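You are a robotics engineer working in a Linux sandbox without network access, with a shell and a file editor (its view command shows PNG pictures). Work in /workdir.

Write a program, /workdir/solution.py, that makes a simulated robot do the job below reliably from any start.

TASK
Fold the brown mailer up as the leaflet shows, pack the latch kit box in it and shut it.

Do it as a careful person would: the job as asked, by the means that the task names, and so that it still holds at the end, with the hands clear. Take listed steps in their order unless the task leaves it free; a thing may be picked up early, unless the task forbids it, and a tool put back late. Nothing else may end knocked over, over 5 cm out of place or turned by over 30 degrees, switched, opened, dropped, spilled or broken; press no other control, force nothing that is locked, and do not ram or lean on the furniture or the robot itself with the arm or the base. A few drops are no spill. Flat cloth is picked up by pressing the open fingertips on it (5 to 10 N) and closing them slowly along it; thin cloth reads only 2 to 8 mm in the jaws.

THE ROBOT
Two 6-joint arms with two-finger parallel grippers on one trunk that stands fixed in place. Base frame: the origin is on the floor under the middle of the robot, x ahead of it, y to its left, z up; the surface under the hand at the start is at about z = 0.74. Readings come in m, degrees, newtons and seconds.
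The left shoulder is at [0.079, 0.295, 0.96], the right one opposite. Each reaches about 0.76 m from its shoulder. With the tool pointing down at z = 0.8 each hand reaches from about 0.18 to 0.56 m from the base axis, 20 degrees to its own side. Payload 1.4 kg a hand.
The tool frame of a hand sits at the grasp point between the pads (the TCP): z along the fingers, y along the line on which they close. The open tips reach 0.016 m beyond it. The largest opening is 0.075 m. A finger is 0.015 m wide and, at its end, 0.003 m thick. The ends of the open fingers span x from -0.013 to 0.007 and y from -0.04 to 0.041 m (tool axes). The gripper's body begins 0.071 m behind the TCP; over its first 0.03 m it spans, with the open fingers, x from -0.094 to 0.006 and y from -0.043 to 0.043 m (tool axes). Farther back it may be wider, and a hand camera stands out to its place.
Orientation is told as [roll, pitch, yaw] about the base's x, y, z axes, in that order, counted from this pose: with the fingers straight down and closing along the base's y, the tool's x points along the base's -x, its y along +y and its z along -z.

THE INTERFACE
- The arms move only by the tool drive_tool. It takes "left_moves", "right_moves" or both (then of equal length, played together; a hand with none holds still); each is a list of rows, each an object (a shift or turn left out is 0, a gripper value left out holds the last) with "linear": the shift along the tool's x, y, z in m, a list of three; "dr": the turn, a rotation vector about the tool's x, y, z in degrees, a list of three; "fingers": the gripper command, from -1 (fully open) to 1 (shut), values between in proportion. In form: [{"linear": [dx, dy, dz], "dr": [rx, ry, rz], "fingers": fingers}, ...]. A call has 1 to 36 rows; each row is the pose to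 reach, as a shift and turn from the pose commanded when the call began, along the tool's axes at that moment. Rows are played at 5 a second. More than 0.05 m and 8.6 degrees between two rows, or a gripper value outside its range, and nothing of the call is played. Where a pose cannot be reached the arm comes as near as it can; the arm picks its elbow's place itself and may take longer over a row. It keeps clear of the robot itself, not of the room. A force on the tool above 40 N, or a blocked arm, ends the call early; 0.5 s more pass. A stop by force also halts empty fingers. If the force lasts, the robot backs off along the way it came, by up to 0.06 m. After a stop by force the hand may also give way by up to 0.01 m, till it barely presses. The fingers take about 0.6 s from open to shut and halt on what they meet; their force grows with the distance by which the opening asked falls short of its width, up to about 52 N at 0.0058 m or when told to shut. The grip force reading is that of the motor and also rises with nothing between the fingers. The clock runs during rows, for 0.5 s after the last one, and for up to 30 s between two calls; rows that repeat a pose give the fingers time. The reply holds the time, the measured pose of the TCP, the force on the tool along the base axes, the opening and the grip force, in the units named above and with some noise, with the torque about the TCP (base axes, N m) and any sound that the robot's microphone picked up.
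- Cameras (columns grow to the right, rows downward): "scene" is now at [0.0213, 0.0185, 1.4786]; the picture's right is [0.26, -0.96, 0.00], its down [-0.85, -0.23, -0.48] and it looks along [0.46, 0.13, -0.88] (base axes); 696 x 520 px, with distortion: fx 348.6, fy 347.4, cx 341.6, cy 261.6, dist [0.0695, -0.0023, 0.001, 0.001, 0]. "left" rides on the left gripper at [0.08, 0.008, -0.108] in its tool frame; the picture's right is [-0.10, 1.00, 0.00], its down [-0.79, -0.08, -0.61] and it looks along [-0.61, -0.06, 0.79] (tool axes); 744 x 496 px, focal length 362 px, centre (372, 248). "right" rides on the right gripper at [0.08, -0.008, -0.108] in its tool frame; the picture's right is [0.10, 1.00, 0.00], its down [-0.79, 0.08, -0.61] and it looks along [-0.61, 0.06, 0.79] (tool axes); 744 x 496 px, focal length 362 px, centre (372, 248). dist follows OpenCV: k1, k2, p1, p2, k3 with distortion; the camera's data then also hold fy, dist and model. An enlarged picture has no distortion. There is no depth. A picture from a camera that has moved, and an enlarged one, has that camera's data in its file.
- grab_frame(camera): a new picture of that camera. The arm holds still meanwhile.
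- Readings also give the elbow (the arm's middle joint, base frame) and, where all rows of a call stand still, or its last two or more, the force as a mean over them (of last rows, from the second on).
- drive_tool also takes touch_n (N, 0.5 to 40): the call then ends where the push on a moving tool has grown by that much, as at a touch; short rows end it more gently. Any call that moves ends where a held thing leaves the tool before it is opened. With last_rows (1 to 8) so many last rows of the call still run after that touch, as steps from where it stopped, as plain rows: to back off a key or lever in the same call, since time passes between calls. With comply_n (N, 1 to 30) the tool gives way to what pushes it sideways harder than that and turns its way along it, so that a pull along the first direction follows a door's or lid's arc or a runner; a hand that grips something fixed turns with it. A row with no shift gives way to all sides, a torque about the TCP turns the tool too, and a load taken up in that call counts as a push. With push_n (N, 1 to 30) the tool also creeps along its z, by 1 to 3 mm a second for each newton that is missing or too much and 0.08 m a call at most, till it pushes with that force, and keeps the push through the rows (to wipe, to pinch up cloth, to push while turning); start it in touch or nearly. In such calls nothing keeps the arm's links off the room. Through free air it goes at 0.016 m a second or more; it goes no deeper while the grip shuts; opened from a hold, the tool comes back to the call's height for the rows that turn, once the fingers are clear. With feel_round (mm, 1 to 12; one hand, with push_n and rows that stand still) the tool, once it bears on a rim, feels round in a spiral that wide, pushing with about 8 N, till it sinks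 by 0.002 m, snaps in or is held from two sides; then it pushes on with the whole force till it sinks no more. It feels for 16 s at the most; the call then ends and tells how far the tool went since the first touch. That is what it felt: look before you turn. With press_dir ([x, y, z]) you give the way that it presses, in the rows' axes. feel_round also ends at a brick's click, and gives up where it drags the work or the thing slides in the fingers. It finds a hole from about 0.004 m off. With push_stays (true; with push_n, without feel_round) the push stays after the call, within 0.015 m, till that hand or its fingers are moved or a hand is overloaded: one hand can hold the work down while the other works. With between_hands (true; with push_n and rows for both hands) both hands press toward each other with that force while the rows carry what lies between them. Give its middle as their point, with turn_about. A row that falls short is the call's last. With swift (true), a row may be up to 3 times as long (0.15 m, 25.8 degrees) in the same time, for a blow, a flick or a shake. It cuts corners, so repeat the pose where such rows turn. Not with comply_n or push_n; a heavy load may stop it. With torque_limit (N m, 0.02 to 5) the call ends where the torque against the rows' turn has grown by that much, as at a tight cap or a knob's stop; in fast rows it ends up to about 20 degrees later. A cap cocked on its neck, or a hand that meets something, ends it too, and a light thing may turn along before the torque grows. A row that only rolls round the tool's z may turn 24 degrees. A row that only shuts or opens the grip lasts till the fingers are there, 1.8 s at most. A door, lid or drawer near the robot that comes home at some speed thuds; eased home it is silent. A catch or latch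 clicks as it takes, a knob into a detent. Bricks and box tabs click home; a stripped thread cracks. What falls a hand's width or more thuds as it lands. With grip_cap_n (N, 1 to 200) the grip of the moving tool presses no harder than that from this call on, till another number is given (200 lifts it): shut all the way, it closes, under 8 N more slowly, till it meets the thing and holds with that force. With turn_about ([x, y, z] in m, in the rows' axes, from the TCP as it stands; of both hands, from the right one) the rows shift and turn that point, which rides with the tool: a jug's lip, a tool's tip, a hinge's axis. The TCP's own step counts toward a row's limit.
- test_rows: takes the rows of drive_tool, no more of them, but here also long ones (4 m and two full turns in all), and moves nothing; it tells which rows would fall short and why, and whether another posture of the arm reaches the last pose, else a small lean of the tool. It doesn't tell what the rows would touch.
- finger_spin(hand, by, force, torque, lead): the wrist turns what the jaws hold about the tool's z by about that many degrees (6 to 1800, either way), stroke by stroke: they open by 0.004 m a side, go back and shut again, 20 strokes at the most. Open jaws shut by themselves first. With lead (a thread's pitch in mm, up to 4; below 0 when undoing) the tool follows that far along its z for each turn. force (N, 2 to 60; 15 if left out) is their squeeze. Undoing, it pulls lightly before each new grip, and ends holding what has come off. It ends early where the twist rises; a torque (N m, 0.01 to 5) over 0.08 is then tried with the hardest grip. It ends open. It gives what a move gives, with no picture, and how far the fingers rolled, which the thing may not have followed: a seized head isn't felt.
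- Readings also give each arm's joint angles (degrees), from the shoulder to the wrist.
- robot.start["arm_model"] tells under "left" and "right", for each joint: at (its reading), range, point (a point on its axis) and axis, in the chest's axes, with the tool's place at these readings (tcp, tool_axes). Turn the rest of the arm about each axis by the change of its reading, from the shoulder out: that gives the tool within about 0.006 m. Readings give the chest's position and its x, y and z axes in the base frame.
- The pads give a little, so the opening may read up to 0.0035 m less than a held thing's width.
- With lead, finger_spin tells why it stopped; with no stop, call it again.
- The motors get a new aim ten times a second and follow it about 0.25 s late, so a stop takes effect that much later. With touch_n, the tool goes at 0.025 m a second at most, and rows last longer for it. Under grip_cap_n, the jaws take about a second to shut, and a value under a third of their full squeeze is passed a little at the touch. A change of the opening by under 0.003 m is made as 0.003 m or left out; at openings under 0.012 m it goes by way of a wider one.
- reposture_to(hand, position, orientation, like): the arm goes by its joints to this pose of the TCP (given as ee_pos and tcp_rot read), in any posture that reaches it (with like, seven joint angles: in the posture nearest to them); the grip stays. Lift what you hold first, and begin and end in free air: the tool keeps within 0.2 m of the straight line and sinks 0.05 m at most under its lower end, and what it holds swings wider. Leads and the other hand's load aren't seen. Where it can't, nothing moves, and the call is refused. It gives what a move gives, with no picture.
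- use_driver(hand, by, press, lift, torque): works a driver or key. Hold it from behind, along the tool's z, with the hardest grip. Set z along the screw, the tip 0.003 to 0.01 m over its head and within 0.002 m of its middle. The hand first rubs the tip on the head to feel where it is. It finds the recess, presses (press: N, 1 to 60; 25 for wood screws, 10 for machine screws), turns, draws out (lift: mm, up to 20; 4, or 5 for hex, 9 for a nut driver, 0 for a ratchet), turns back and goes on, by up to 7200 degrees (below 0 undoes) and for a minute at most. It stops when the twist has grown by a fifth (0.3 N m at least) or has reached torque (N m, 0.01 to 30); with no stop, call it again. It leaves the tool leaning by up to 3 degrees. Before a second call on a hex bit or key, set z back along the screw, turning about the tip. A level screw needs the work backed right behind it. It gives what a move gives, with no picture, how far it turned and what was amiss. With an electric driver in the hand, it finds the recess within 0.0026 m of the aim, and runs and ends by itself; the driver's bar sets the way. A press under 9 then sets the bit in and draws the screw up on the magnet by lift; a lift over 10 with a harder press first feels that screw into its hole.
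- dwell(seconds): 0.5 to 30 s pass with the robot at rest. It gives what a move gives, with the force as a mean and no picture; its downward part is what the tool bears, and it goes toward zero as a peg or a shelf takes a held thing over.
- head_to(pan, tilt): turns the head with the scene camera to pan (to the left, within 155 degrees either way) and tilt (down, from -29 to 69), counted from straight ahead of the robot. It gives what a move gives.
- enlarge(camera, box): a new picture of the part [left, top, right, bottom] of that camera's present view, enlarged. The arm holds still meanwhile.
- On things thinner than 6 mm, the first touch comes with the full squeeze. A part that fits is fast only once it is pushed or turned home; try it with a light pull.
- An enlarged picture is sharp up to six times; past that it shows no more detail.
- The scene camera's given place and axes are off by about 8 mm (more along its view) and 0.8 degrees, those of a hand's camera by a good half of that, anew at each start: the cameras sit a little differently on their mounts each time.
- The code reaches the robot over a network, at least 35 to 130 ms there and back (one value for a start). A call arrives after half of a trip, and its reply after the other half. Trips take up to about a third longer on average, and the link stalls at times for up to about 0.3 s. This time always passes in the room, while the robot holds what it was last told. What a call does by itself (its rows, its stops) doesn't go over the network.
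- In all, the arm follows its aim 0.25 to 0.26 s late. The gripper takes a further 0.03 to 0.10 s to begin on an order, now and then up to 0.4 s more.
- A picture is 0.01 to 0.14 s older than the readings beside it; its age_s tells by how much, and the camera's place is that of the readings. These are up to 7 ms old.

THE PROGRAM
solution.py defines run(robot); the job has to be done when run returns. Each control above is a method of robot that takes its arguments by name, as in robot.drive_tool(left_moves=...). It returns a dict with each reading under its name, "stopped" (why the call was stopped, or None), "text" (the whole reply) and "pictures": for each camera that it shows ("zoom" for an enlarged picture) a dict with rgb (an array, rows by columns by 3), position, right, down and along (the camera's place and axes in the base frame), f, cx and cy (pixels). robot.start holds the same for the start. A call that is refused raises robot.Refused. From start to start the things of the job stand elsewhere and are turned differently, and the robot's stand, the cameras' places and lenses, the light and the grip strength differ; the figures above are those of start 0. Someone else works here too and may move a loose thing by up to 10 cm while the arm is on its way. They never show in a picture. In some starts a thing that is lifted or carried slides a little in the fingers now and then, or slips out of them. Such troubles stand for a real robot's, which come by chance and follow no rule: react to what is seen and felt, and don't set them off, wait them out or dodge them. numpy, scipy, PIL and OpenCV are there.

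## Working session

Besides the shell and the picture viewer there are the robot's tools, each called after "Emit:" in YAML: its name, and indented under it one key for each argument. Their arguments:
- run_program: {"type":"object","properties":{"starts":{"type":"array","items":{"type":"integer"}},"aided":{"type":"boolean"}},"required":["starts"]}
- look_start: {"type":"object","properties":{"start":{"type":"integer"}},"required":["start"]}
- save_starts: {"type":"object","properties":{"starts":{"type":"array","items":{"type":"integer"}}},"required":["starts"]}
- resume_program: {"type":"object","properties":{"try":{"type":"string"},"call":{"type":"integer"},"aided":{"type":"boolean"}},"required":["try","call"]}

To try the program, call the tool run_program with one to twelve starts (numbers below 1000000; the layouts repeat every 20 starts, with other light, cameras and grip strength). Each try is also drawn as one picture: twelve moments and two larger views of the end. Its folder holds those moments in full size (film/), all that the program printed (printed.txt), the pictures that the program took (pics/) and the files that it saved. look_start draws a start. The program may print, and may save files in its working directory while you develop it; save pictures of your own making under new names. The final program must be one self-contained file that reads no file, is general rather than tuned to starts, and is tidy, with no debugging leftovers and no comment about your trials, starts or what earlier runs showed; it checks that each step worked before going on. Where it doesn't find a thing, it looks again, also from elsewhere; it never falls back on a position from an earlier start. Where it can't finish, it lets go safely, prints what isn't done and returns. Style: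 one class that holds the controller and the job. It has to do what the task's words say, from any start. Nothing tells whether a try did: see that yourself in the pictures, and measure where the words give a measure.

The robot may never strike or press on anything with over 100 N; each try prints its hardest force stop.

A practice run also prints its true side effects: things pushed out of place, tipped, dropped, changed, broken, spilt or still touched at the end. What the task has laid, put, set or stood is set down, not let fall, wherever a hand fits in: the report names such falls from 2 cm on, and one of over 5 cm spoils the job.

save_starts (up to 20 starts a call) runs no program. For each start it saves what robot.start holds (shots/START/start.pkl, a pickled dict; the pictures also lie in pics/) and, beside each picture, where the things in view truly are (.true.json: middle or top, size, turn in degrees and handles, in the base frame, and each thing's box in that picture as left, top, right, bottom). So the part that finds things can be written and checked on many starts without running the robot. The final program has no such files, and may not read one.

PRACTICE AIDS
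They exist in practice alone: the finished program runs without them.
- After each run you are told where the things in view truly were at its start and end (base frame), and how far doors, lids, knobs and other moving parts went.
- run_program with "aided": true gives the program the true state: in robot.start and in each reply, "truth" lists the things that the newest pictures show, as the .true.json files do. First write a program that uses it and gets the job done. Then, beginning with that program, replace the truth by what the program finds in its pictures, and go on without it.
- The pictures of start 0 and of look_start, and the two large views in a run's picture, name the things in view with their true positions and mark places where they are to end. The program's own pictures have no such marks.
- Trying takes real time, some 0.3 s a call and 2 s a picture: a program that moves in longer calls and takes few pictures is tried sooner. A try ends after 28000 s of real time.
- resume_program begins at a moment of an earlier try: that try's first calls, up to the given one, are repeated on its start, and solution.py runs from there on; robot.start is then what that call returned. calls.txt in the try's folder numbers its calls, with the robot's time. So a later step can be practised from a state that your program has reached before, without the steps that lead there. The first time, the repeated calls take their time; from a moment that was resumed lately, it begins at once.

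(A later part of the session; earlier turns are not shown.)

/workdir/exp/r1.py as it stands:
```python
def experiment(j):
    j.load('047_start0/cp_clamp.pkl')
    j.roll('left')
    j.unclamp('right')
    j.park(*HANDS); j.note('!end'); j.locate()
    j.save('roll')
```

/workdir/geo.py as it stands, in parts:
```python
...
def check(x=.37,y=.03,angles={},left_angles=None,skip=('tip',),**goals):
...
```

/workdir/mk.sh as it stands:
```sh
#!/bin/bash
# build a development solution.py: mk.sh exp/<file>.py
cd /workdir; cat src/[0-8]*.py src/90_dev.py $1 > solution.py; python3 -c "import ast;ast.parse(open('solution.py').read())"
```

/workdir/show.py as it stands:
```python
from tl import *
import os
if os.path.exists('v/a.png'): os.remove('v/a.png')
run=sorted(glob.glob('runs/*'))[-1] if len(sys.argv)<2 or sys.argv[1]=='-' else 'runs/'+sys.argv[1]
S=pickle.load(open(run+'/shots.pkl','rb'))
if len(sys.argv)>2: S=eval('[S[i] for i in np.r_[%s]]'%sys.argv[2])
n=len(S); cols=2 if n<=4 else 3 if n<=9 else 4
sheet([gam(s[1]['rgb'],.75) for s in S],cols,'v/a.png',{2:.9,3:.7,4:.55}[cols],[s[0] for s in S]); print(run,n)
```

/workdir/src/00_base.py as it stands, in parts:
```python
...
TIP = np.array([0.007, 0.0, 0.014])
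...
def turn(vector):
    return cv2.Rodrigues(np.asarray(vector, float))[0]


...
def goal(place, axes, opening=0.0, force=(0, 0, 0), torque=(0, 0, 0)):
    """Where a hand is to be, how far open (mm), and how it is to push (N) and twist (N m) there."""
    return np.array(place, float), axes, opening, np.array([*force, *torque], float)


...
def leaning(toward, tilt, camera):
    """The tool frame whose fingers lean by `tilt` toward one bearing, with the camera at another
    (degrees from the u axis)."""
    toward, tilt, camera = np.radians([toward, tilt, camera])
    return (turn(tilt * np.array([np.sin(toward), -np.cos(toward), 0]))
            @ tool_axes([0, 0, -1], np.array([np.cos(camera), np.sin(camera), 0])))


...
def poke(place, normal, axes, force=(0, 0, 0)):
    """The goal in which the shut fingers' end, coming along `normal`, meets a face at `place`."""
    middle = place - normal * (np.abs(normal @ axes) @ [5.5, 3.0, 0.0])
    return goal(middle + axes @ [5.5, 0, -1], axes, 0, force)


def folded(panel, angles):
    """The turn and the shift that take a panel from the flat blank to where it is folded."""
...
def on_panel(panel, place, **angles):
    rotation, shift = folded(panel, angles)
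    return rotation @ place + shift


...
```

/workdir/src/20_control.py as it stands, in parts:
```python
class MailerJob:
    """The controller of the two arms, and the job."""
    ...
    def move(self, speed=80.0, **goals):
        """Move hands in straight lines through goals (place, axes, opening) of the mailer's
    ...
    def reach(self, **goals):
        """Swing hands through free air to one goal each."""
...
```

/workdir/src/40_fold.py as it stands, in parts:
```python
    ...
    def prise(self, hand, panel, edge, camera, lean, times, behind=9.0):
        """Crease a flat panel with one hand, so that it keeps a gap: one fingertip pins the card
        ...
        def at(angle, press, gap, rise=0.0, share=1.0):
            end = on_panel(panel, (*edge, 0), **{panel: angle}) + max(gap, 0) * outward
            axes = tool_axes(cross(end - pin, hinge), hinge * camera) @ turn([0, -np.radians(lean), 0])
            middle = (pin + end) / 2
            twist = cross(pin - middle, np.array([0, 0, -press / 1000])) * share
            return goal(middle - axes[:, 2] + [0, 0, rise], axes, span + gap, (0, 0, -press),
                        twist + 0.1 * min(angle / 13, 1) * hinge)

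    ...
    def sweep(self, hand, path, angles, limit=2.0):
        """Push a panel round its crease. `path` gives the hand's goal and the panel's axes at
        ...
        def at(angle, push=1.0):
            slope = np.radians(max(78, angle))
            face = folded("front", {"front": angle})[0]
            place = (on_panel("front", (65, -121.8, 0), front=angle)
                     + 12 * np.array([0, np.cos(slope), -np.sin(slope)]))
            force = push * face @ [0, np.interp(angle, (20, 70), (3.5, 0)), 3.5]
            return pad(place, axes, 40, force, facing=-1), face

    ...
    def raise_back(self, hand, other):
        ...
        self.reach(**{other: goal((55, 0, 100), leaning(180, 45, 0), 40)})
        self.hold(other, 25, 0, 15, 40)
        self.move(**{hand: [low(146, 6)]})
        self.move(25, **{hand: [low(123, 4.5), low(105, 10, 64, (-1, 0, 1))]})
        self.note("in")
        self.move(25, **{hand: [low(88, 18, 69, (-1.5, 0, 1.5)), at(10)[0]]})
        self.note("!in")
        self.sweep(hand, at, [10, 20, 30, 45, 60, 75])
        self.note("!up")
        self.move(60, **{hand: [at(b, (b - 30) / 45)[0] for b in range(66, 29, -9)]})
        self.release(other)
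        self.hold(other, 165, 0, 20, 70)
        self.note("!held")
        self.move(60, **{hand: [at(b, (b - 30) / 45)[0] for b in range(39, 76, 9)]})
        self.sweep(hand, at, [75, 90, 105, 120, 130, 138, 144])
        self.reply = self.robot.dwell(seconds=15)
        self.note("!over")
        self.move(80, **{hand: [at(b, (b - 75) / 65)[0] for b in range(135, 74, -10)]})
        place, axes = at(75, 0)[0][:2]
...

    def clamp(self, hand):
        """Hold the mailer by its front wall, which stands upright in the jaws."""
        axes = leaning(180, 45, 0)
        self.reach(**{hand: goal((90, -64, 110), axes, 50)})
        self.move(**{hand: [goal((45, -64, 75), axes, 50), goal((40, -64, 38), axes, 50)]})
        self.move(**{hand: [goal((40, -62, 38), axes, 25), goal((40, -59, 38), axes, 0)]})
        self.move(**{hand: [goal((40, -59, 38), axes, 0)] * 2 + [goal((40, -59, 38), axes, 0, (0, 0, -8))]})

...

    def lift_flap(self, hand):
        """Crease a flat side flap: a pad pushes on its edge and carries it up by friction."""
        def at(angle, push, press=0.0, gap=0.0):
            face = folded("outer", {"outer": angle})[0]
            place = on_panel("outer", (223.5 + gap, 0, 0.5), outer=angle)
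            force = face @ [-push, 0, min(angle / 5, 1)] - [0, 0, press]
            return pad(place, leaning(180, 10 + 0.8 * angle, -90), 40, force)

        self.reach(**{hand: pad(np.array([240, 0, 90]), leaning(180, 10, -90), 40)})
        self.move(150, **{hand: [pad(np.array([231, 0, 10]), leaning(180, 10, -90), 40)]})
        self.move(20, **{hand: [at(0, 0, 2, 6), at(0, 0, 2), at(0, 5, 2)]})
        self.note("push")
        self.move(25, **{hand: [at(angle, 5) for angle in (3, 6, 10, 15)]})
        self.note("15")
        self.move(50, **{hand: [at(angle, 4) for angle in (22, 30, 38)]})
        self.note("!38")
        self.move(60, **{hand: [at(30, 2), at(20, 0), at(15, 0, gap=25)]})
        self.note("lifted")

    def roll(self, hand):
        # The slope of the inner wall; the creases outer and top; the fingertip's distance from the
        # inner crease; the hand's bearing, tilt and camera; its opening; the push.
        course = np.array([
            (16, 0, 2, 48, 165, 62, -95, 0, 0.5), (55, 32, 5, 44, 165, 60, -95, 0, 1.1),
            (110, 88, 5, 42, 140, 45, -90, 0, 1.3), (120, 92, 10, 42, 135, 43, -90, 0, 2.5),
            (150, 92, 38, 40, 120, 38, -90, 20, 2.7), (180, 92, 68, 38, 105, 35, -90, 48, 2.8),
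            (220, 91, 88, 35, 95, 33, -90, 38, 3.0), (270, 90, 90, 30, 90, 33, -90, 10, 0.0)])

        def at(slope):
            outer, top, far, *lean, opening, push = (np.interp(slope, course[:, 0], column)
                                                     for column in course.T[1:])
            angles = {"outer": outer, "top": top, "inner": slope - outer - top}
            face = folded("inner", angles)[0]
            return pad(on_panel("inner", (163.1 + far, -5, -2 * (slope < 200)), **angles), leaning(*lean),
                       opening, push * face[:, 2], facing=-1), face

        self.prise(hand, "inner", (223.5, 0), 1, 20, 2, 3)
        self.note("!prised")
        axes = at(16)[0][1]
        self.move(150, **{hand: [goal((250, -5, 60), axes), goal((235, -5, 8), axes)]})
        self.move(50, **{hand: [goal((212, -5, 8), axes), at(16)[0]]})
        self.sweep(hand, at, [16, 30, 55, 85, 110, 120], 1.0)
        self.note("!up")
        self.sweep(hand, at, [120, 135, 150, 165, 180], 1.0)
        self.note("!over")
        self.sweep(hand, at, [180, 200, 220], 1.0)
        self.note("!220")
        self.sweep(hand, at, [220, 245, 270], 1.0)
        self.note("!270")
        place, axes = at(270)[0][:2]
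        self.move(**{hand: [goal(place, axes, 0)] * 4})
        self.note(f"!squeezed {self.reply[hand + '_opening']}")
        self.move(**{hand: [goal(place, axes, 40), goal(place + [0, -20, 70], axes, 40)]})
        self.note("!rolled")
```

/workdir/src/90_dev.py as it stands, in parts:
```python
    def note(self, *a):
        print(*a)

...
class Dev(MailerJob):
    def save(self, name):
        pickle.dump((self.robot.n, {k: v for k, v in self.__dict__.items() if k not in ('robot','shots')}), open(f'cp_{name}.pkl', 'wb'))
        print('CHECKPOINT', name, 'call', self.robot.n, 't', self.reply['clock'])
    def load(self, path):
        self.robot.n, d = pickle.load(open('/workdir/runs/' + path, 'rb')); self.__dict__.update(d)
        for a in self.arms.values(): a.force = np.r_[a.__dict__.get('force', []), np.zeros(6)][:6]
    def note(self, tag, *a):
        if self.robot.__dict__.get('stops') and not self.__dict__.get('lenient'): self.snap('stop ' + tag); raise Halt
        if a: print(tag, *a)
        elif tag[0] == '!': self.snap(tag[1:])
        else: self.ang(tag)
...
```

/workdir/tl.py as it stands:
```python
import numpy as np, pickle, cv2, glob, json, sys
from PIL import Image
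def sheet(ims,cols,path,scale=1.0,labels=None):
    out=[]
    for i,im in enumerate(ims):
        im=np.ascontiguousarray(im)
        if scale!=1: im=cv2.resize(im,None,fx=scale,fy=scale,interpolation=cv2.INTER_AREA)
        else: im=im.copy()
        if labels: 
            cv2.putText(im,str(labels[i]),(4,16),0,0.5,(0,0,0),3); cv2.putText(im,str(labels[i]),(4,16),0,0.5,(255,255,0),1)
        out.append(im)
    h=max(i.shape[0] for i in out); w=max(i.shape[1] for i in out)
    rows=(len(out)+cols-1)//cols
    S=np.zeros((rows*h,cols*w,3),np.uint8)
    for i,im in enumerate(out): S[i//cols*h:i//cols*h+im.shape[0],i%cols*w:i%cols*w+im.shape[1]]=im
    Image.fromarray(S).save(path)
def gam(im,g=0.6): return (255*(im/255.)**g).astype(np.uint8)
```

Emit:
resume_program:
  try: "047_start0"
  call: 269
  aided: true

```text
start 0: the program ran to its end; ended at 553 s after 41 calls; force stops 0; side effects: none; picture: runs/050_start0/film.png
truly, at the start (base frame, m): brown mailer middle [0.375, 0.164, 0.741], turned -127.0 degrees; latch kit box middle [0.454, -0.119, 0.754], turned -2.0 degrees; brown mailer inside top [0.379, 0.162, 0.743], turned -127.0 degrees; brown mailer front wall middle [0.303, 0.218, 0.741], turned to 0.0 degrees (shut 90.0, open 0.0); brown mailer left front ear middle [0.373, 0.311, 0.741], turned to -0.0 degrees (shut 90.0, open 0.0); brown mailer left outer wall middle [0.45, 0.264, 0.741], turned to -0.0 degrees (shut 90.0, open 0.0); brown mailer right front ear middle [0.234, 0.124, 0.741], turned to -0.0 degrees (shut 90.0, open 0.0); brown mailer right outer wall middle [0.301, 0.064, 0.741], turned to -0.0 degrees (shut 90.0, open 0.0); brown mailer back wall middle [0.448, 0.11, 0.741], turned to -0.0 degrees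 (shut 90.0, open 0.0); brown mailer left wall top middle [0.471, 0.292, 0.741], turned to 0.0 degrees (shut 90.0, open 0.0); brown mailer left back ear middle [0.516, 0.204, 0.741], turned to 0.0 degrees (shut 90.0, open 0.0); brown mailer right wall top middle [0.28, 0.036, 0.741], turned to 0.0 degrees (shut 90.0, open 0.0); brown mailer left inner wall middle [0.491, 0.32, 0.741], turned to 0.0 degrees (shut 90.0, open 0.0); brown mailer right back ear middle [0.378, 0.018, 0.741], turned to 0.0 degrees (shut 90.0, open 0.0); brown mailer right inner wall middle [0.259, 0.008, 0.741], turned to 0.0 degrees (shut 90.0, open 0.0); brown mailer lid middle [0.519, 0.057, 0.741], turned to -0.0 degrees (shut 90.0, open 0.0)
truly, at the end (base frame, m): brown mailer middle [0.365, 0.033, 0.741], turned -92.0 degrees; latch kit box middle [0.551, -0.234, 0.754], turned 60.0 degrees; brown mailer inside top [0.369, 0.033, 0.743], turned -92.0 degrees; brown mailer left inner wall middle [0.37, 0.227, 0.742], turned to 0.8 degrees (shut 90.0, open 0.0); brown mailer left wall top middle [0.369, 0.193, 0.742], turned to -0.4 degrees (shut 90.0, open 0.0); brown mailer left front ear middle [0.33, 0.125, 0.775], turned to 86.9 degrees (shut 90.0, open 0.0); brown mailer right inner wall middle [0.36, -0.161, 0.742], turned to 0.7 degrees (shut 90.0, open 0.0); brown mailer left outer wall middle [0.368, 0.158, 0.742], turned to 0.1 degrees (shut 90.0, open 0.0); brown mailer left lid wing middle [0.458, 0.134, 0.859], turned to 20.5 degrees (shut 90.0, open 0.0); brown mailer left back ear middle [0.412, 0.126, 0.778], turned to 79.6 degrees (shut 90.0, open 0.0); brown mailer right wall top middle [0.361, -0.127, 0.742], turned to -0.8 degrees (shut 90.0, open 0.0); brown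 mailer right front ear middle [0.299, -0.081, 0.771], turned to -0.7 degrees (shut 90.0, open 0.0); ice chest middle [0.517, -0.73, 0.828], turned -90.0 degrees; brown mailer right outer wall middle [0.361, -0.092, 0.742], turned to 0.2 degrees (shut 90.0, open 0.0); brown mailer right lid wing middle [0.46, -0.075, 0.856], turned to 0.1 degrees (shut 90.0, open 0.0); brown mailer front wall middle [0.302, 0.035, 0.772], turned to 82.7 degrees (shut 90.0, open 0.0)
truly, parts that move: brown mailer front wall turns from 90 (shut) to 0 (open) degrees: 0 at the start, 0 to 90.2 on the way, 82.7 at the end; brown mailer left front ear turns from 90 (shut) to 0 (open) degrees: -0 at the start, -0 to 90.5 on the way, 86.9 at the end; brown mailer left outer wall turns from 90 (shut) to 0 (open) degrees: -0 at the start, -0.1 to 0.1 on the way, 0.1 at the end; brown mailer right front ear turns from 90 (shut) to 0 (open) degrees: -0 at the start, -0.7 to -0 on the way, -0.7 at the end; brown mailer right outer wall turns from 90 (shut) to 0 (open) degrees: -0 at the start, -0 to 0.2 on the way, 0.2 at the end; brown mailer back wall turns from 90 (shut) to 0 (open) degrees: -0 at the start, -0 to 71.2 on the way, 71.2 at the end; brown mailer left wall top turns from 90 (shut) to 0 (open) degrees: 0 at the start, -0.7 to 0 on the way, -0.4 at the end; brown mailer left back ear turns from 90 (shut) to 0 (open) degrees: 0 at the start, 0 to 89.3 on the way, 79.6 at the end
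[grip 61.1 of 63.400000000000006] B=71 F=90 eLB=80 eLF=87 eRB=85 wL=21 | -0 0 y0.1 | l:196 -7 -0 F(-1 -0 20) r:41 -61 39 F(-2 -0 7)
[prise 52.5] eLB=82 iL=1.2 | -0 0 y0.1 | l:184 -4 15 F(-1 -1 22)
[grip 62.9 of 63.400000000000006] eLB=80 | -1 0 y0.1 | l:195 -7 0 F(-0 -1 24)
[prise 51.5] eLB=82 | -1 0 y0.1 | l:184 -5 15 F(-0 -2 22)
[prised] B=71 F=90 eLB=80 eLF=87 eRB=85 wL=21 | -1 0 y0.2 | l:189 0 61 F(-0 -1 -0)
[30 [ 1.   4.3 -1.2]]  | -1 0 y0.2 | l:202 -9 37 F(1 0 -1)
[55 [-0.7  0.9 -3.2]]  | -1 0 y0.2 | l:178 -6 75 F(1 1 -1)
[85 [-0.1 -0.5  0.9]]  | -1 0 y0.2 | l:133 -5 106 F(1 -0 0)
[110 [-2.8 -1.4 -1. ]]  | -1 0 y0.2 | l:82 -4 114 F(-0 -0 -1)
[120 [-3.   1.8 -2.1]]  | -1 0 y0.2 | l:68 -7 111 F(0 -0 -1)
[up] B=71 F=90 eLB=80 eLF=87 eRB=85 wL=20 | -1 0 y0.2 |
[135 [ 1.   5.9 -4. ]]  | -1 0 y0.2 | l:64 -10 96 F(1 -1 0)
[150 [ 1.3  3.6 -3.2]]  | -1 0 y0.2 | l:63 -8 86 F(2 -2 1)
[165 [ 3.7  1.9 -3.5]]  | -1 0 y0.2 | l:68 -6 74 F(2 -1 1)
[180 [ 1.5  0.1 -2.5]]  | -1 0 y0.2 | l:72 -4 64 F(1 -0 1)
[over] B=71 F=90 eLB=80 eLF=87 eRB=85 wL=20 | -1 0 y0.2 |
[200 [  8.1  11.4 -13.8]]  | -1 0 y0.2 | l:84 -16 42 F(1 -1 0)
[220 [ 3.5  4.4 -8.2]]  | -1 0 y0.2 | l:85 -9 38 F(1 -1 1)
[220] B=71 F=90 eLB=80 eLF=87 eRB=85 wL=20 | -1 0 y0.2 |
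[245 [ -0.7   7.8 -11.2]]  | -1 0 y0.2 | l:93 -13 30 F(-1 1 2)
[270 [-1.3  0.5  2.3]]  | -1 0 y0.2 | l:88 -5 33 F(-0 -0 -2)
[270] B=71 F=90 eLB=80 eLF=87 eRB=85 wL=20 | -1 0 y0.2 |
[squeezed 0.0018] B=71 F=90 eLB=80 eLF=90 eRB=85 wL=20 | -1 0 y0.2 |
[rolled] B=71 F=90 eLB=80 eLF=87 eRB=85 wL=20 | -1 0 y0.2 | l:91 -26 105 F(-0 0 -0)
[end] F=83 eLB=80 eLF=87 wL=20 | -1 1 y-0.0 |
  located [363.   39.3 -91.7]
CHECKPOINT roll call 310 t 552.6
```

```bash
cd /workdir
python3 - <<'E'
s=open('src/40_fold.py').read()
a=s.index('    def lift_flap'); b=s.index('    def roll(self')
s=s[:a]+s[b:]
a=s.index('        self.prise(hand, "inner"'); b=s.index('        self.sweep(hand, at, [16, 30')
s=s[:a]+'''        axes = at(16)[0][1]
        self.reach(**{hand: goal((260, -5, 70), axes)})
        self.move(**{hand: [goal((245, -5, 9), axes)], other: [self.clamped(7)]})
        self.note("!tipped")
        self.move(50, **{hand: [goal((210, -5, 9), axes), goal((207, -5, 25), axes)]})
        self.move(50, **{hand: [at(22)[0], at(26)[0]], other: [self.clamped(0), self.clamped(0, 8)]})
        self.note("!under")
'''+s[b:]
s=s.replace("def roll(self, hand):","def roll(self, hand, other):").replace("[16, 30, 55, 85, 110, 120]","[26, 55, 85, 110, 120]")
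s=s.replace("(16, 0, 2, 48, 165, 62, -95, 0, 0.5), (55, 32, 5, 44, 165, 60, -95, 0, 1.1),\n            (110, 88, 5, 42,","(16, 10, 3, 46, 165, 62, -95, 0, 0.5), (55, 45, 5, 44, 165, 60, -95, 0, 1.1),\n            (100, 88, 6, 42,")
s=s.replace("(120, 92, 10, 42, 135, 43, -90, 0, 2.5)","(120, 92, 15, 42, 135, 43, -90, 0, 2.5)").replace("(150, 92, 38, 40,","(150, 92, 44, 40,").replace("(180, 92, 68, 38,","(180, 92, 70, 38,")
s=s.replace('''    def clamp(self, hand):''','''    def clamped(self, tip=0.0, press=0.0):
        """The goal of the hand that holds the front wall, tipping the mailer toward its side."""
        rotation, pivot = turn([0, np.radians(tip), 0]), np.array([93.0, 0, 0])
        return goal(pivot + rotation @ ([40, -59, 38] - pivot), rotation @ leaning(180, 45, 0), 0,
                    (0, 0, -press))

    def clamp(self, hand):''')
open('src/40_fold.py','w').write(s)
E
sed -i "s/j.roll('left')/j.roll('left','right')/" exp/r1.py; ./mk.sh exp/r1.py; python3 -c "
from geo import *
j=MailerJob.__new__(MailerJob); print(j.clamped(7)[:2])"
```

```text
(array([ 45. , -59. ,  44.2]), array([[ 0.6, -0. , -0.8],
       [ 0. , -1. ,  0. ],
       [-0.8, -0. , -0.6]]))
```

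Emit:
resume_program:
  try: "047_start0"
  call: 269
  aided: true

```text
start 0: the program ran to its end; ended at 506 s after 21 calls; force stops 1, the hardest at 40 N; side effects: spares mailer front is still touched; spares mailer left inner is still touched; picture: runs/051_start0/film.png
truly, at the start (base frame, m): brown mailer middle [0.375, 0.164, 0.741], turned -127.0 degrees; latch kit box middle [0.454, -0.119, 0.754], turned -2.0 degrees; brown mailer inside top [0.379, 0.162, 0.743], turned -127.0 degrees; brown mailer front wall middle [0.303, 0.218, 0.741], turned to 0.0 degrees (shut 90.0, open 0.0); brown mailer left front ear middle [0.373, 0.311, 0.741], turned to -0.0 degrees (shut 90.0, open 0.0); brown mailer left outer wall middle [0.45, 0.264, 0.741], turned to -0.0 degrees (shut 90.0, open 0.0); brown mailer right front ear middle [0.234, 0.124, 0.741], turned to -0.0 degrees (shut 90.0, open 0.0); brown mailer right outer wall middle [0.301, 0.064, 0.741], turned to -0.0 degrees (shut 90.0, open 0.0); brown mailer back wall middle [0.448, 0.11, 0.741], turned to -0.0 degrees (shut 90.0, open 0.0); brown mailer left wall top middle [0.471, 0.292, 0.741], turned to 0.0 degrees (shut 90.0, open 0.0); brown mailer left back ear middle [0.516, 0.204, 0.741], turned to 0.0 degrees (shut 90.0, open 0.0); brown mailer right wall top middle [0.28, 0.036, 0.741], turned to 0.0 degrees (shut 90.0, open 0.0); brown mailer left inner wall middle [0.491, 0.32, 0.741], turned to 0.0 degrees (shut 90.0, open 0.0); brown mailer right back ear middle [0.378, 0.018, 0.741], turned to 0.0 degrees (shut 90.0, open 0.0); brown mailer right inner wall middle [0.259, 0.008, 0.741], turned to 0.0 degrees (shut 90.0, open 0.0); brown mailer lid middle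 [0.519, 0.057, 0.741], turned to -0.0 degrees (shut 90.0, open 0.0)
truly, at the end (base frame, m): brown mailer middle [0.368, 0.032, 0.742], turned -92.0 degrees; latch kit box middle [0.551, -0.234, 0.754], turned 60.0 degrees; brown mailer inside top [0.372, 0.032, 0.743], turned -92.0 degrees; brown mailer left wall top middle [0.372, 0.122, 0.807], turned to 46.8 degrees (shut 90.0, open 0.0); brown mailer left inner wall middle [0.371, 0.09, 0.8], turned to 60.0 degrees (shut 90.0, open 0.0); brown mailer left outer wall middle [0.372, 0.125, 0.773], turned to 90.3 degrees (shut 90.0, open 0.0); brown mailer front wall middle [0.31, 0.034, 0.773], turned to 90.0 degrees (shut 90.0, open 0.0); brown mailer left front ear middle [0.339, 0.123, 0.772], turned to 89.9 degrees (shut 90.0, open 0.0); brown mailer left back ear middle [0.415, 0.117, 0.778], turned to 96.1 degrees (shut 90.0, open 0.0); brown mailer right front ear middle [0.305, -0.082, 0.772], turned to -0.7 degrees (shut 90.0, open 0.0); brown mailer left lid wing middle [0.462, 0.133, 0.859], turned to 20.6 degrees (shut 90.0, open 0.0); brown mailer right outer wall middle [0.364, -0.093, 0.742], turned to 0.7 degrees (shut 90.0, open 0.0); brown mailer right back ear middle [0.409, -0.062, 0.778], turned to 84.7 degrees (shut 90.0, open 0.0); brown mailer back wall middle [0.438, 0.03, 0.772], turned to 71.4 degrees (shut 90.0, open 0.0); brown mailer right wall top middle [0.363, -0.128, 0.742], turned to 1.2 degrees (shut 90.0, open 0.0); brown mailer lid middle [0.466, 0.029, 0.856], turned to 0.2 degrees (shut 90.0, open 0.0)
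truly, parts that move: brown mailer front wall turns from 90 (shut) to 0 (open) degrees: 0 at the start, 0 to 90.2 on the way, 90 at the end; brown mailer left front ear turns from 90 (shut) to 0 (open) degrees: -0 at the start, -0 to 90.6 on the way, 89.9 at the end; brown mailer left outer wall turns from 90 (shut) to 0 (open) degrees: -0 at the start, -0 to 90.4 on the way, 90.3 at the end; brown mailer right front ear turns from 90 (shut) to 0 (open) degrees: -0 at the start, -0.7 to -0 on the way, -0.7 at the end; brown mailer right outer wall turns from 90 (shut) to 0 (open) degrees: -0 at the start, -0 to 2.5 on the way, 0.7 at the end; brown mailer back wall turns from 90 (shut) to 0 (open) degrees: -0 at the start, -0 to 71.5 on the way, 71.4 at the end; brown mailer left wall top turns from 90 (shut) to 0 (open) degrees: 0 at the start, -0.7 to 61.7 on the way, 46.8 at the end; brown mailer left back ear turns from 90 (shut) to 0 (open) degrees: 0 at the start, 0 to 99.6 on the way, 96.1 at the end
[tipped] B=71 F=90 eLB=80 eLF=87 eRB=85 oR=2.5 tR=2.3 | 3 2 y-0.5 UP12 t6 | l:246 -8 6 F(1 0 1) r:45 -58 49 F(-1 -0 3)
[under] B=71 F=90 eLB=80 eLF=87 eRB=85 iL=6.9 oL=15 tL=7.8 wL=21 | 0 3 y-0.2 | l:202 -9 40 F(3 1 -1) r:41 -58 39 F(2 -0 8)
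[55 [0.  1.4 0.9]] oL=41 oR=0.7 tR=1.2 | 0 3 y-0.1 | l:171 -6 85 F(2 1 -1)
[85 [ 1.1 -0.2  1. ]] eLB=82 eLF=88 oL=71 | 0 3 y-0.1 | l:120 -5 110 F(2 1 0)
[110 [-1.9 -1.6 -0.4]] eLB=91 eLF=90 oL=90 tL=9.2 | 0 3 y-0.2 | l:80 -3 113 F(1 0 -0)
[120 [-2.1 -1.5  0.8]] iL=13 tL=15 | 0 3 y-0.1 | l:71 -4 111 F(3 -0 1)
[up] B=71 F=90 eLB=92 eLF=90 eRB=85 iL=13 oL=90 tL=15 wL=21 | -0 3 y-0.1 |
[135 [-4.1 -1.3 -1.8]] eLB=94 tL=32 | -0 3 y-0.1 | l:61 -3 101 F(1 -1 2)
[150 [-4.5 -0.8 -1. ]] eLB=96 tL=46 | -0 3 y-0.1 | l:58 -3 90 F(0 1 2)
[165 [ 0.3  0.7 -0.8]] eLB=95 iL=15 oL=88 tL=62 | 0 3 y-0.1 | l:65 -5 77 F(0 -0 3)
[180 [-1.8 -0.4  3.9]] eLB=100 iL=24 oL=90 tL=59 | -0 3 y-0.2 | l:68 -4 70 F(0 -4 7)
[over] B=71 F=90 eLB=100 eLF=90 eRB=85 iL=24 oL=90 tL=59 wL=21 | -0 3 y-0.2 |
[200 [ 4.4 -1.8 14.3]] iL=32 tL=57 | -0 3 y-0.2 | l:71 -3 67 F(3 -10 19)
[220 [11.9 -3.2 17. ]] eLB=98 iL=45 tL=53 | -0 3 y-0.2 | l:75 -2 63 F(1 -9 24)
[220] B=71 F=90 eLB=98 eLF=91 eRB=85 iL=45 oL=90 tL=53 wL=21 | -0 3 y-0.2 |
   STOPPED call 289 stopped in row 3 (left hand): the force on the tool passed its limit at 40 N (the readings ['stops so far: 1, the hardest at 40 N']
[stop 245 [25.4 -5.8 15.9]] B=71 F=90 eLB=96 eLF=90 eRB=85 iL=60 oL=90 tL=47 wL=21 | -0 5 y-0.6 | l:79 1 65 F(-1 -1 2) r:39 -56 41 F(-1 -0 -2)
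```

```bash
cd /workdir; python3 show.py - 2:6
```

```text
runs/051_start0 4
```

View /workdir/v/a.png

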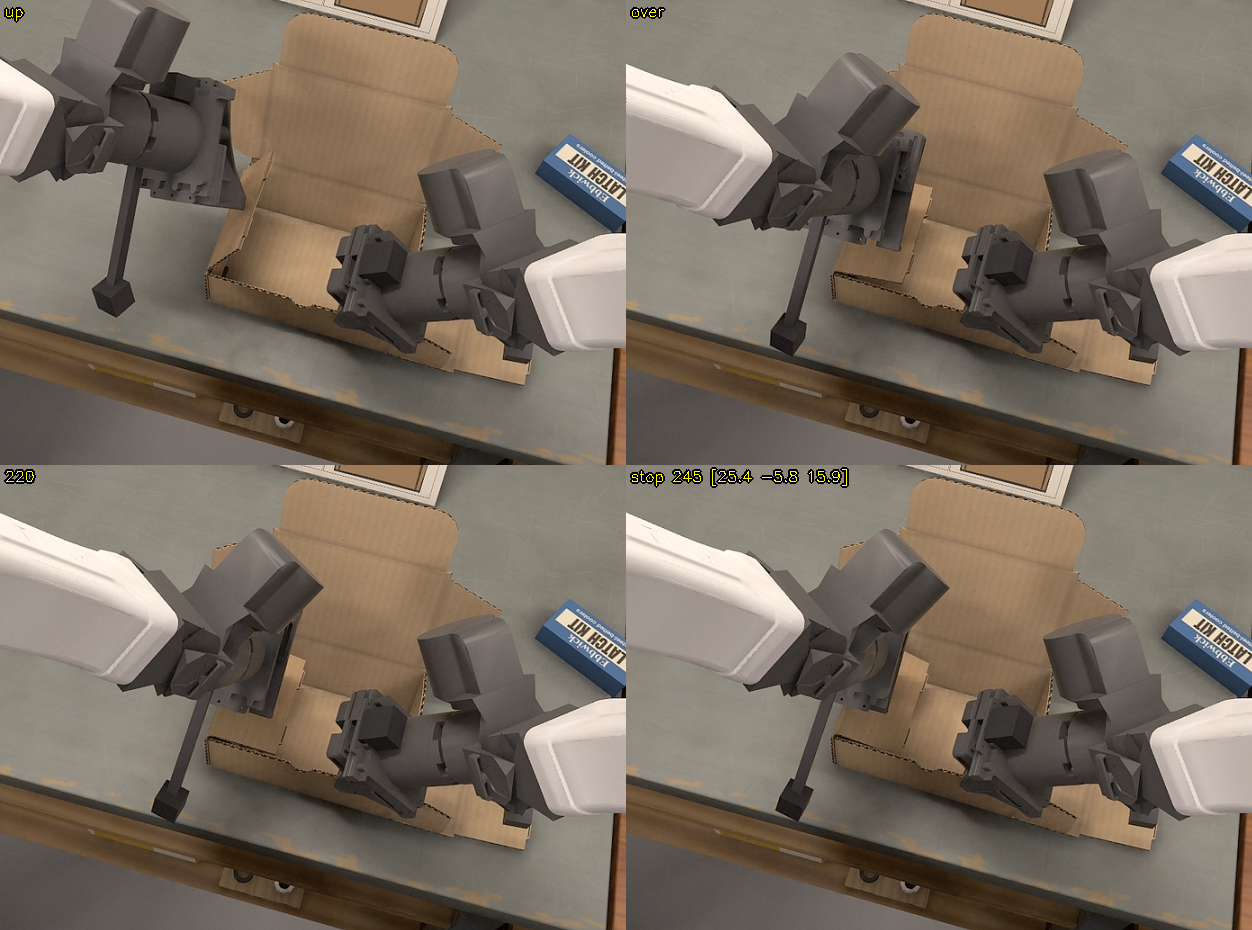

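```bash
cd /workdir
python3 - <<'E'
s=open('src/40_fold.py').read()
s=s.replace("(150, 92, 44, 40, 120, 38, -90, 20, 2.7), (180, 92, 70, 38, 105, 35, -90, 48, 2.8),","(150, 91, 44, 40, 130, 40, -90, 30, 2.7), (180, 90, 65, 38, 120, 38, -90, 58, 2.8),")
s=s.replace("(220, 91, 88, 35, 95, 33, -90, 38, 3.0), (270,","(220, 90, 80, 35, 105, 35, -90, 42, 3.0), (245, 90, 85, 32, 95, 33, -90, 26, 2.0), (270,")
open('src/40_fold.py','w').write(s)
E
./mk.sh exp/r1.py
```

```text
(no output)
```

Emit:
resume_program:
  try: "047_start0"
  call: 269
  aided: true

```text
start 0: the program ran to its end; ended at 518 s after 30 calls; force stops 0; side effects: none; picture: runs/052_start0/film.png
truly, at the start (base frame, m): brown mailer middle [0.375, 0.164, 0.741], turned -127.0 degrees; latch kit box middle [0.454, -0.119, 0.754], turned -2.0 degrees; brown mailer inside top [0.379, 0.162, 0.743], turned -127.0 degrees; brown mailer front wall middle [0.303, 0.218, 0.741], turned to 0.0 degrees (shut 90.0, open 0.0); brown mailer left front ear middle [0.373, 0.311, 0.741], turned to -0.0 degrees (shut 90.0, open 0.0); brown mailer left outer wall middle [0.45, 0.264, 0.741], turned to -0.0 degrees (shut 90.0, open 0.0); brown mailer right front ear middle [0.234, 0.124, 0.741], turned to -0.0 degrees (shut 90.0, open 0.0); brown mailer right outer wall middle [0.301, 0.064, 0.741], turned to -0.0 degrees (shut 90.0, open 0.0); brown mailer back wall middle [0.448, 0.11, 0.741], turned to -0.0 degrees (shut 90.0, open 0.0); brown mailer left wall top middle [0.471, 0.292, 0.741], turned to 0.0 degrees (shut 90.0, open 0.0); brown mailer left back ear middle [0.516, 0.204, 0.741], turned to 0.0 degrees (shut 90.0, open 0.0); brown mailer right wall top middle [0.28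, 0.036, 0.741], turned to 0.0 degrees (shut 90.0, open 0.0); brown mailer left inner wall middle [0.491, 0.32, 0.741], turned to 0.0 degrees (shut 90.0, open 0.0); brown mailer right back ear middle [0.378, 0.018, 0.741], turned to 0.0 degrees (shut 90.0, open 0.0); brown mailer right inner wall middle [0.259, 0.008, 0.741], turned to 0.0 degrees (shut 90.0, open 0.0); brown mailer lid middle [0.519, 0.057, 0.741], turned to -0.0 degrees (shut 90.0, open 0.0)
truly, at the end (base frame, m): brown mailer middle [0.372, 0.031, 0.741], turned -93.0 degrees; latch kit box middle [0.551, -0.234, 0.754], turned 60.0 degrees; brown mailer inside top [0.376, 0.03, 0.743], turned -93.0 degrees; brown mailer left wall top middle [0.378, 0.163, 0.794], turned to 30.8 degrees (shut 90.0, open 0.0); brown mailer left inner wall middle [0.377, 0.141, 0.819], turned to 54.5 degrees (shut 90.0, open 0.0); brown mailer right inner wall middle [0.363, -0.163, 0.744], turned to 0.8 degrees (shut 90.0, open 0.0); brown mailer left outer wall middle [0.377, 0.144, 0.766], turned to 51.5 degrees (shut 90.0, open 0.0); brown mailer left front ear middle [0.339, 0.124, 0.775], turned to 86.9 degrees (shut 90.0, open 0.0); brown mailer left lid wing middle [0.465, 0.13, 0.859], turned to 20.6 degrees (shut 90.0, open 0.0); brown mailer left back ear middle [0.42, 0.123, 0.778], turned to 79.6 degrees (shut 90.0, open 0.0); brown mailer right wall top middle [0.364, -0.129, 0.742], turned to 1.2 degrees (shut 90.0, open 0.0); ice chest middle [0.517, -0.73, 0.828], turned -90.0 degrees; brown mailer right front ear middle [0.303, -0.082, 0.771], turned to -0.7 degrees (shut 90.0, open 0.0); brown mailer right outer wall middle [0.366, -0.094, 0.742], turned to 0.6 degrees (shut 90.0, open 0.0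); brown mailer right lid wing middle [0.463, -0.079, 0.857], turned to 0.1 degrees (shut 90.0, open 0.0)
truly, parts that move: brown mailer front wall turns from 90 (shut) to 0 (open) degrees: 0 at the start, 0 to 90.3 on the way, 82.7 at the end; brown mailer left front ear turns from 90 (shut) to 0 (open) degrees: -0 at the start, -0 to 98.3 on the way, 86.9 at the end; brown mailer left outer wall turns from 90 (shut) to 0 (open) degrees: -0 at the start, -0 to 90.6 on the way, 51.5 at the end; brown mailer right front ear turns from 90 (shut) to 0 (open) degrees: -0 at the start, -0.7 to -0 on the way, -0.7 at the end; brown mailer right outer wall turns from 90 (shut) to 0 (open) degrees: -0 at the start, -0 to 2.5 on the way, 0.6 at the end; brown mailer back wall turns from 90 (shut) to 0 (open) degrees: -0 at the start, -0 to 72 on the way, 72 at the end; brown mailer left wall top turns from 90 (shut) to 0 (open) degrees: 0 at the start, -0.7 to 60.6 on the way, 30.8 at the end; brown mailer left back ear turns from 90 (shut) to 0 (open) degrees: 0 at the start, 0 to 100.2 on the way, 79.6 at the end
[tipped] B=71 F=90 eLB=80 eLF=87 eRB=85 oR=2.5 tR=2.4 | 3 2 y-0.5 UP12 t6 | l:245 -8 7 F(0 -1 1) r:45 -58 49 F(-2 -1 3)
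[under] B=71 F=90 eLB=80 eLF=87 eRB=85 iL=6.9 oL=16 tL=7.8 wL=21 | -0 3 y-0.0 | l:202 -9 41 F(2 2 -2) r:41 -59 40 F(2 -0 8)
[55 [-0.2  1.7  1.3]] oL=40 oR=0.7 tL=8.8 tR=1.2 | -0 3 y-0.0 | l:171 -7 85 F(3 0 -1)
[85 [ 1.  -0.3  0.8]] eLB=82 eLF=88 oL=71 tL=7.8 | -0 3 y-0.1 | l:120 -5 110 F(1 1 -0)
[110 [-1.6 -1.4 -0.3]] eLB=91 eLF=90 iL=8.0 oL=90 tL=9.3 | -0 3 y-0.1 | l:80 -4 113 F(2 -0 -1)
[120 [-1.  -1.   1.4]] iL=13 tL=15 | -0 3 y-0.1 | l:72 -4 111 F(2 0 1)
[up] B=71 F=90 eLB=91 eLF=90 eRB=85 iL=13 oL=90 tL=15 wL=21 | -0 3 y-0.1 |
[135 [-3.9 -1.1 -2.1]] eLB=94 tL=32 | -0 3 y-0.1 | l:64 -3 100 F(1 -1 2)
[150 [-3.7 -0.8 -0.4]] eLB=96 tL=46 | -0 3 y-0.1 | l:64 -2 88 F(-0 1 1)
[165 [-3.7 -0.2  2.3]] eLB=100 iL=10 tL=57 | -0 3 y-0.2 | l:68 -3 77 F(2 -2 10)
[180 [-8.2 -2.2 11.5]] tL=61 | -0 3 y-0.2 | l:68 -0 73 F(1 -4 14)
[over] B=71 F=90 eLB=100 eLF=90 eRB=85 iL=11 oL=90 tL=61 wL=21 | -0 3 y-0.2 |
[200 [ 0.7 -4.6 20.5]] eLF=92 iL=19 | -0 3 y-0.2 | l:70 1 69 F(4 -11 21)
[220 [ 9.3 -5.6 19.6]] iL=31 tL=57 | -0 3 y-0.3 | l:74 2 62 F(3 -12 26)
[220] B=71 F=90 eLB=100 eLF=93 eRB=85 iL=31 oL=90 tL=57 wL=21 | -0 3 y-0.3 |
[245 [ 22.  -20.3  17.6]] eLB=98 eLF=94 iL=51 tL=51 | 2 8 y-1.4 | l:78 15 63 F(2 -9 20) r:41 -55 40 F(-0 0 7)
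[270 [ 28.1 -20.2   7.3]] eLB=94 eLF=98 iL=92 tL=33 | 2 8 y-1.4 | l:83 15 63 F(3 -7 20)
[270] B=71 F=89 eLB=94 eLF=98 eRB=85 iL=92 oL=91 tL=33 wL=21 | 2 8 y-1.4 |
[squeezed 0.0107] B=72 F=89 eLB=92 eLF=98 eRB=85 iL=106 oL=91 tL=24 wL=21 | 2 8 y-1.4 | l:83 15 63 F(4 -8 15) r:41 -55 40 F(1 -0 10)
[rolled] B=72 F=90 eLB=80 eLF=87 eRB=85 iL=54 oL=52 tL=31 wL=21 | 1 8 y-1.2 | l:91 -24 104 F(0 -0 -1)
[end] eLB=80 eLF=87 iL=54 oL=52 tL=31 wL=21 | 1 8 y-1.2 |
  located [370.   36.9 -92.9]
CHECKPOINT roll call 299 t 518.1
```

```bash
cd /workdir; python3 - <<'E'
s=open('src/40_fold.py').read()
s=s.replace("(120, 92, 15, 42, 135, 43, -90, 0, 2.5)","(120, 91, 15, 42, 130, 41, -90, 30, 2.3)")
s=s.replace("(150, 91, 44, 40, 130, 40, -90, 30, 2.7), (180, 90, 65, 38, 120, 38, -90, 58, 2.8),","(150, 90, 44, 40, 120, 38, -90, 62, 2.3), (180, 90, 65, 38, 115, 37, -90, 62, 2.8),")
s=s.replace("(220, 90, 80, 35, 105, 35, -90, 42, 3.0), (245, 90, 85, 32, 95, 33, -90, 26, 2.0)","(220, 90, 80, 35, 105, 35, -90, 44, 3.0), (245, 90, 85, 32, 95, 33, -90, 26, 2.0)")
s=s.replace('''        self.note("!up")
        self.sweep(hand, at, [120, 135, 150, 165, 180], 1.0)
        self.note("!over")''','''        self.sweep(hand, at, [120, 135, 150, 165, 180], 1.0)
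        self.save("over")''')
open('src/40_fold.py','w').write(s)
E
./mk.sh exp/r1.py
```

```text
(no output)
```

Emit:
resume_program:
  try: "047_start0"
  call: 269
  aided: true

```text
start 0: the program ran to its end; ended at 518 s after 28 calls; force stops 0; side effects: none; picture: runs/053_start0/film.png
truly, at the start (base frame, m): brown mailer middle [0.375, 0.164, 0.741], turned -127.0 degrees; latch kit box middle [0.454, -0.119, 0.754], turned -2.0 degrees; brown mailer inside top [0.379, 0.162, 0.743], turned -127.0 degrees; brown mailer front wall middle [0.303, 0.218, 0.741], turned to 0.0 degrees (shut 90.0, open 0.0); brown mailer left front ear middle [0.373, 0.311, 0.741], turned to -0.0 degrees (shut 90.0, open 0.0); brown mailer left outer wall middle [0.45, 0.264, 0.741], turned to -0.0 degrees (shut 90.0, open 0.0); brown mailer right front ear middle [0.234, 0.124, 0.741], turned to -0.0 degrees (shut 90.0, open 0.0); brown mailer right outer wall middle [0.301, 0.064, 0.741], turned to -0.0 degrees (shut 90.0, open 0.0); brown mailer back wall middle [0.448, 0.11, 0.741], turned to -0.0 degrees (shut 90.0, open 0.0); brown mailer left wall top middle [0.471, 0.292, 0.741], turned to 0.0 degrees (shut 90.0, open 0.0); brown mailer left back ear middle [0.516, 0.204, 0.741], turned to 0.0 degrees (shut 90.0, open 0.0); brown mailer right wall top middle [0.28, 0.036, 0.741], turned to 0.0 degrees (shut 90.0, open 0.0); brown mailer left inner wall middle [0.491, 0.32, 0.741], turned to 0.0 degrees (shut 90.0, open 0.0); brown mailer right back ear middle [0.378, 0.018, 0.741], turned to 0.0 degrees (shut 90.0, open 0.0); brown mailer right inner wall middle [0.259, 0.008, 0.741], turned to 0.0 degrees (shut 90.0, open 0.0);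 brown mailer lid middle [0.519, 0.057, 0.741], turned to -0.0 degrees (shut 90.0, open 0.0)
truly, at the end (base frame, m): brown mailer middle [0.367, 0.033, 0.741], turned -91.0 degrees; latch kit box middle [0.551, -0.234, 0.754], turned 60.0 degrees; brown mailer inside top [0.371, 0.032, 0.743], turned -91.0 degrees; brown mailer left wall top middle [0.371, 0.167, 0.793], turned to 29.5 degrees (shut 90.0, open 0.0); brown mailer left inner wall middle [0.37, 0.144, 0.816], turned to 60.5 degrees (shut 90.0, open 0.0); brown mailer left outer wall middle [0.37, 0.146, 0.766], turned to 50.1 degrees (shut 90.0, open 0.0); brown mailer left front ear middle [0.333, 0.125, 0.775], turned to 86.9 degrees (shut 90.0, open 0.0); brown mailer right inner wall middle [0.362, -0.161, 0.744], turned to 0.8 degrees (shut 90.0, open 0.0); brown mailer left lid wing middle [0.458, 0.134, 0.859], turned to 20.6 degrees (shut 90.0, open 0.0); brown mailer left back ear middle [0.413, 0.126, 0.778], turned to 79.6 degrees (shut 90.0, open 0.0); brown mailer right wall top middle [0.363, -0.127, 0.742], turned to 1.2 degrees (shut 90.0, open 0.0); ice chest middle [0.517, -0.73, 0.828], turned -90.0 degrees; brown mailer right front ear middle [0.301, -0.082, 0.771], turned to -0.7 degrees (shut 90.0, open 0.0); brown mailer right outer wall middle [0.364, -0.092, 0.742], turned to 0.6 degrees (shut 90.0, open 0.0); brown mailer right lid wing middle [0.46, -0.075, 0.857], turned to 0.1 degrees (shut 90.0, open 0.0)
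truly, parts that move: brown mailer front wall turns from 90 (shut) to 0 (open) degrees: 0 at the start, 0 to 90.2 on the way, 82.7 at the end; brown mailer left front ear turns from 90 (shut) to 0 (open) degrees: -0 at the start, -0 to 90 on the way, 86.9 at the end; brown mailer left outer wall turns from 90 (shut) to 0 (open) degrees: -0 at the start, -0 to 90.4 on the way, 50.1 at the end; brown mailer right front ear turns from 90 (shut) to 0 (open) degrees: -0 at the start, -0.7 to -0 on the way, -0.7 at the end; brown mailer right outer wall turns from 90 (shut) to 0 (open) degrees: -0 at the start, -0 to 2.5 on the way, 0.6 at the end; brown mailer back wall turns from 90 (shut) to 0 (open) degrees: -0 at the start, -0 to 72.3 on the way, 72.3 at the end; brown mailer left wall top turns from 90 (shut) to 0 (open) degrees: 0 at the start, -0.7 to 61.6 on the way, 29.5 at the end; brown mailer left back ear turns from 90 (shut) to 0 (open) degrees: 0 at the start, 0 to 95.4 on the way, 79.6 at the end
[tipped] B=71 F=90 eLB=80 eLF=87 eRB=85 oR=2.5 tR=2.4 | 3 2 y-0.5 UP12 t6 | l:245 -8 7 F(0 -1 1) r:45 -58 49 F(-2 -1 3)
[under] B=71 F=90 eLB=80 eLF=87 eRB=85 iL=7.3 oL=16 tL=8.2 wL=21 | -0 3 y-0.0 | l:202 -9 41 F(1 1 -1) r:41 -59 40 F(2 -0 8)
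[55 [-0.2  1.6  1.1]] oL=41 oR=0.7 tR=1.2 | -0 3 y-0.0 | l:171 -7 85 F(3 1 -1)
[85 [0.7 0.1 1.1]] eLB=82 eLF=88 oL=70 | -0 3 y-0.1 | l:120 -5 110 F(1 0 -0)
[110 [-2.1 -0.3  0.2]] eLB=91 eLF=90 oL=90 | -0 3 y0.0 | l:87 -4 110 F(2 1 -1)
[120 [-3.2 -0.3 -3.7]] eLB=92 iL=14 tL=19 | -0 3 y0.0 | l:81 -3 104 F(2 -1 1)
[135 [-6.6 -0.8 -2.5]] eLB=93 tL=31 | -0 3 y-0.0 | l:77 -2 96 F(-0 0 3)
[150 [-3.2 -0.4 -0.1]] eLB=95 iL=13 tL=44 | -0 3 y0.0 | l:82 -2 84 F(0 0 2)
[165 [ 1.1  0.5 -0.4]] oL=88 tL=62 | -0 3 y0.0 | l:81 -3 72 F(0 1 2)
[180 [ 0.6  0.3 -0.3]] iL=33 tL=57 | -0 3 y0.0 | l:80 -3 63 F(-1 -0 4)
CHECKPOINT over call 283 t 502.3
[200 [ 1.9  0.4 -0.4]] eLB=90 iL=71 tL=44 | -0 3 y0.0 | l:80 -4 50 F(1 -2 3)
[220 [ 1.7 -2.1  4.7]] eLB=89 iL=85 tL=39 | -0 3 y-0.0 | l:79 -2 46 F(1 -2 6)
[220] B=71 F=90 eLB=89 eLF=89 eRB=85 iL=85 oL=88 tL=39 wL=21 | -0 3 y-0.0 |
[245 [ 5.1 -3.5  7.8]] iL=106 oL=89 tL=29 | -1 3 y0.0 |
[270 [ 9.  -3.  10.7]] iL=111 tL=26 | -1 3 y0.0 |
[270] B=72 F=90 eLB=89 eLF=90 eRB=85 iL=111 oL=90 tL=26 wL=21 | -1 3 y0.0 |
[squeezed 0.0286] B=72 F=90 eLB=89 eLF=90 eRB=85 iL=111 oL=90 tL=26 wL=21 | -1 3 y-0.0 |
[rolled] B=72 F=90 eLB=80 eLF=87 eRB=85 iL=61 oL=50 tL=30 wL=21 | -1 3 y-0.0 | l:91 -24 104 F(1 -0 -1)
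[end] eLB=80 eLF=87 iL=60 oL=50 tL=30 wL=21 | -1 3 y-0.1 |
  located [365.4  39.1 -91.8]
CHECKPOINT roll call 297 t 517.4
```

```bash
cd /workdir
python3 - <<'E'
s=open('src/40_fold.py').read()
s=s.replace('''    def roll(self, hand, other):''','''    def behind_lid(self, angle, push=0.0):
        """The goal of a fingertip behind the lid, with the back wall at an angle."""
        face = folded("back", {"back": angle})[0]
        return poke(on_panel("back", (66, 160, 0), back=angle), face[:, 2], leaning(190, 66, -85), push * face[:, 2])

    def right_back(self, hand):
        place, axes = self.behind_lid(62)[:2]
        self.reach(**{hand: goal(place + [110, 0, 10], axes)})
        self.move(150, **{hand: [goal(place, axes)]})
        self.move(40, **{hand: [self.behind_lid(a, 0.5) for a in (72, 82, 92)]})
        self.note("pushed")
        self.move(30, **{hand: [self.behind_lid(a) for a in (82, 72)]})
        self.move(150, **{hand: [goal(place + [110, 0, 10], axes)]})
        self.note("left")

    def roll(self, hand, other):''')
s=s.replace('''        self.save("over")\n''','')
s=s.replace('''        self.note("!220")\n''','').replace('''        self.note("!270")\n''','')
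s=s.replace('''        self.move(**{hand: [goal(place, axes, 40), goal(place + [0, -20, 70]''','''        self.save("squeezed")
        self.move(**{hand: [goal(place, axes, 40), goal(place + [0, -20, 70]''')
open('src/40_fold.py','w').write(s)
E
cat > exp/r1.py <<'E'
def experiment(j):
    j.load('047_start0/cp_clamp.pkl')
    j.right_back('left')
    j.roll('left','right')
E
./mk.sh exp/r1.py; cat > o.py <<'E'
from geo import *
j=MailerJob.__new__(MailerJob)
for a in (62,80,92):
    W=dict(front=88,back=max(a,72),front_ear=88,back_ear=88,wing=21)
    g=j.behind_lid(a)
    print(g[0],check(.36,.037,W,W,left=g,right=j.clamped(),skip=('tip',)))
    print(g[0],check(.36,.037,W,W,right=g,left=j.clamped(),skip=('tip',)))
E
python3 o.py
```

```text
[ 67.7 107.9  87.8] l [ 5 68 54 69 24 -8] z 85:body rob 60:- card 18:finger/Lwing | r [ 40  22 133  -9  57 -40] z 59:camera rob 60:- card 0:finger/Rfront | hands 150:-
[ 67.7 107.9  87.8] r [13 64 61 46 24 13] z 86:body rob 60:- card 18:finger/Rwing | l [ 28  16 141  -4  51 -53] z 59:camera rob 60:- card 0:finger/Rfront | hands 150:-
[ 67.7  78.4 100.5] l [ 5 59 70 62 24 -7] z 97:body rob 60:- card 4:finger/Lwing | r [ 40  22 133  -9  57 -40] z 59:camera rob 60:- card 0:finger/Rfront | hands 148:tip/body
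[ 67.7  78.4 100.5] r [14 56 76 38 24 15] z 98:body rob 60:- card 4:finger/Rwing | l [ 28  16 141  -4  51 -53] z 59:camera rob 60:- card 0:finger/Rfront | hands 147:body/tip
[ 67.7  57.2 103.4] l [ 5 54 79 57 24 -7] z 99:body rob 60:- card 9:finger/Lwing | r [ 40  22 133  -9  57 -40] z 59:camera rob 60:- card 0:finger/Rfront | hands 134:tip/body
[ 67.7  57.2 103.4] r [15 51 85 33 24 16] z 100:body rob 60:- card 9:finger/Rwing | l [ 28  16 141  -4  51 -53] z 59:camera rob 60:- card 0:finger/Rfront | hands 133:body/tip
```

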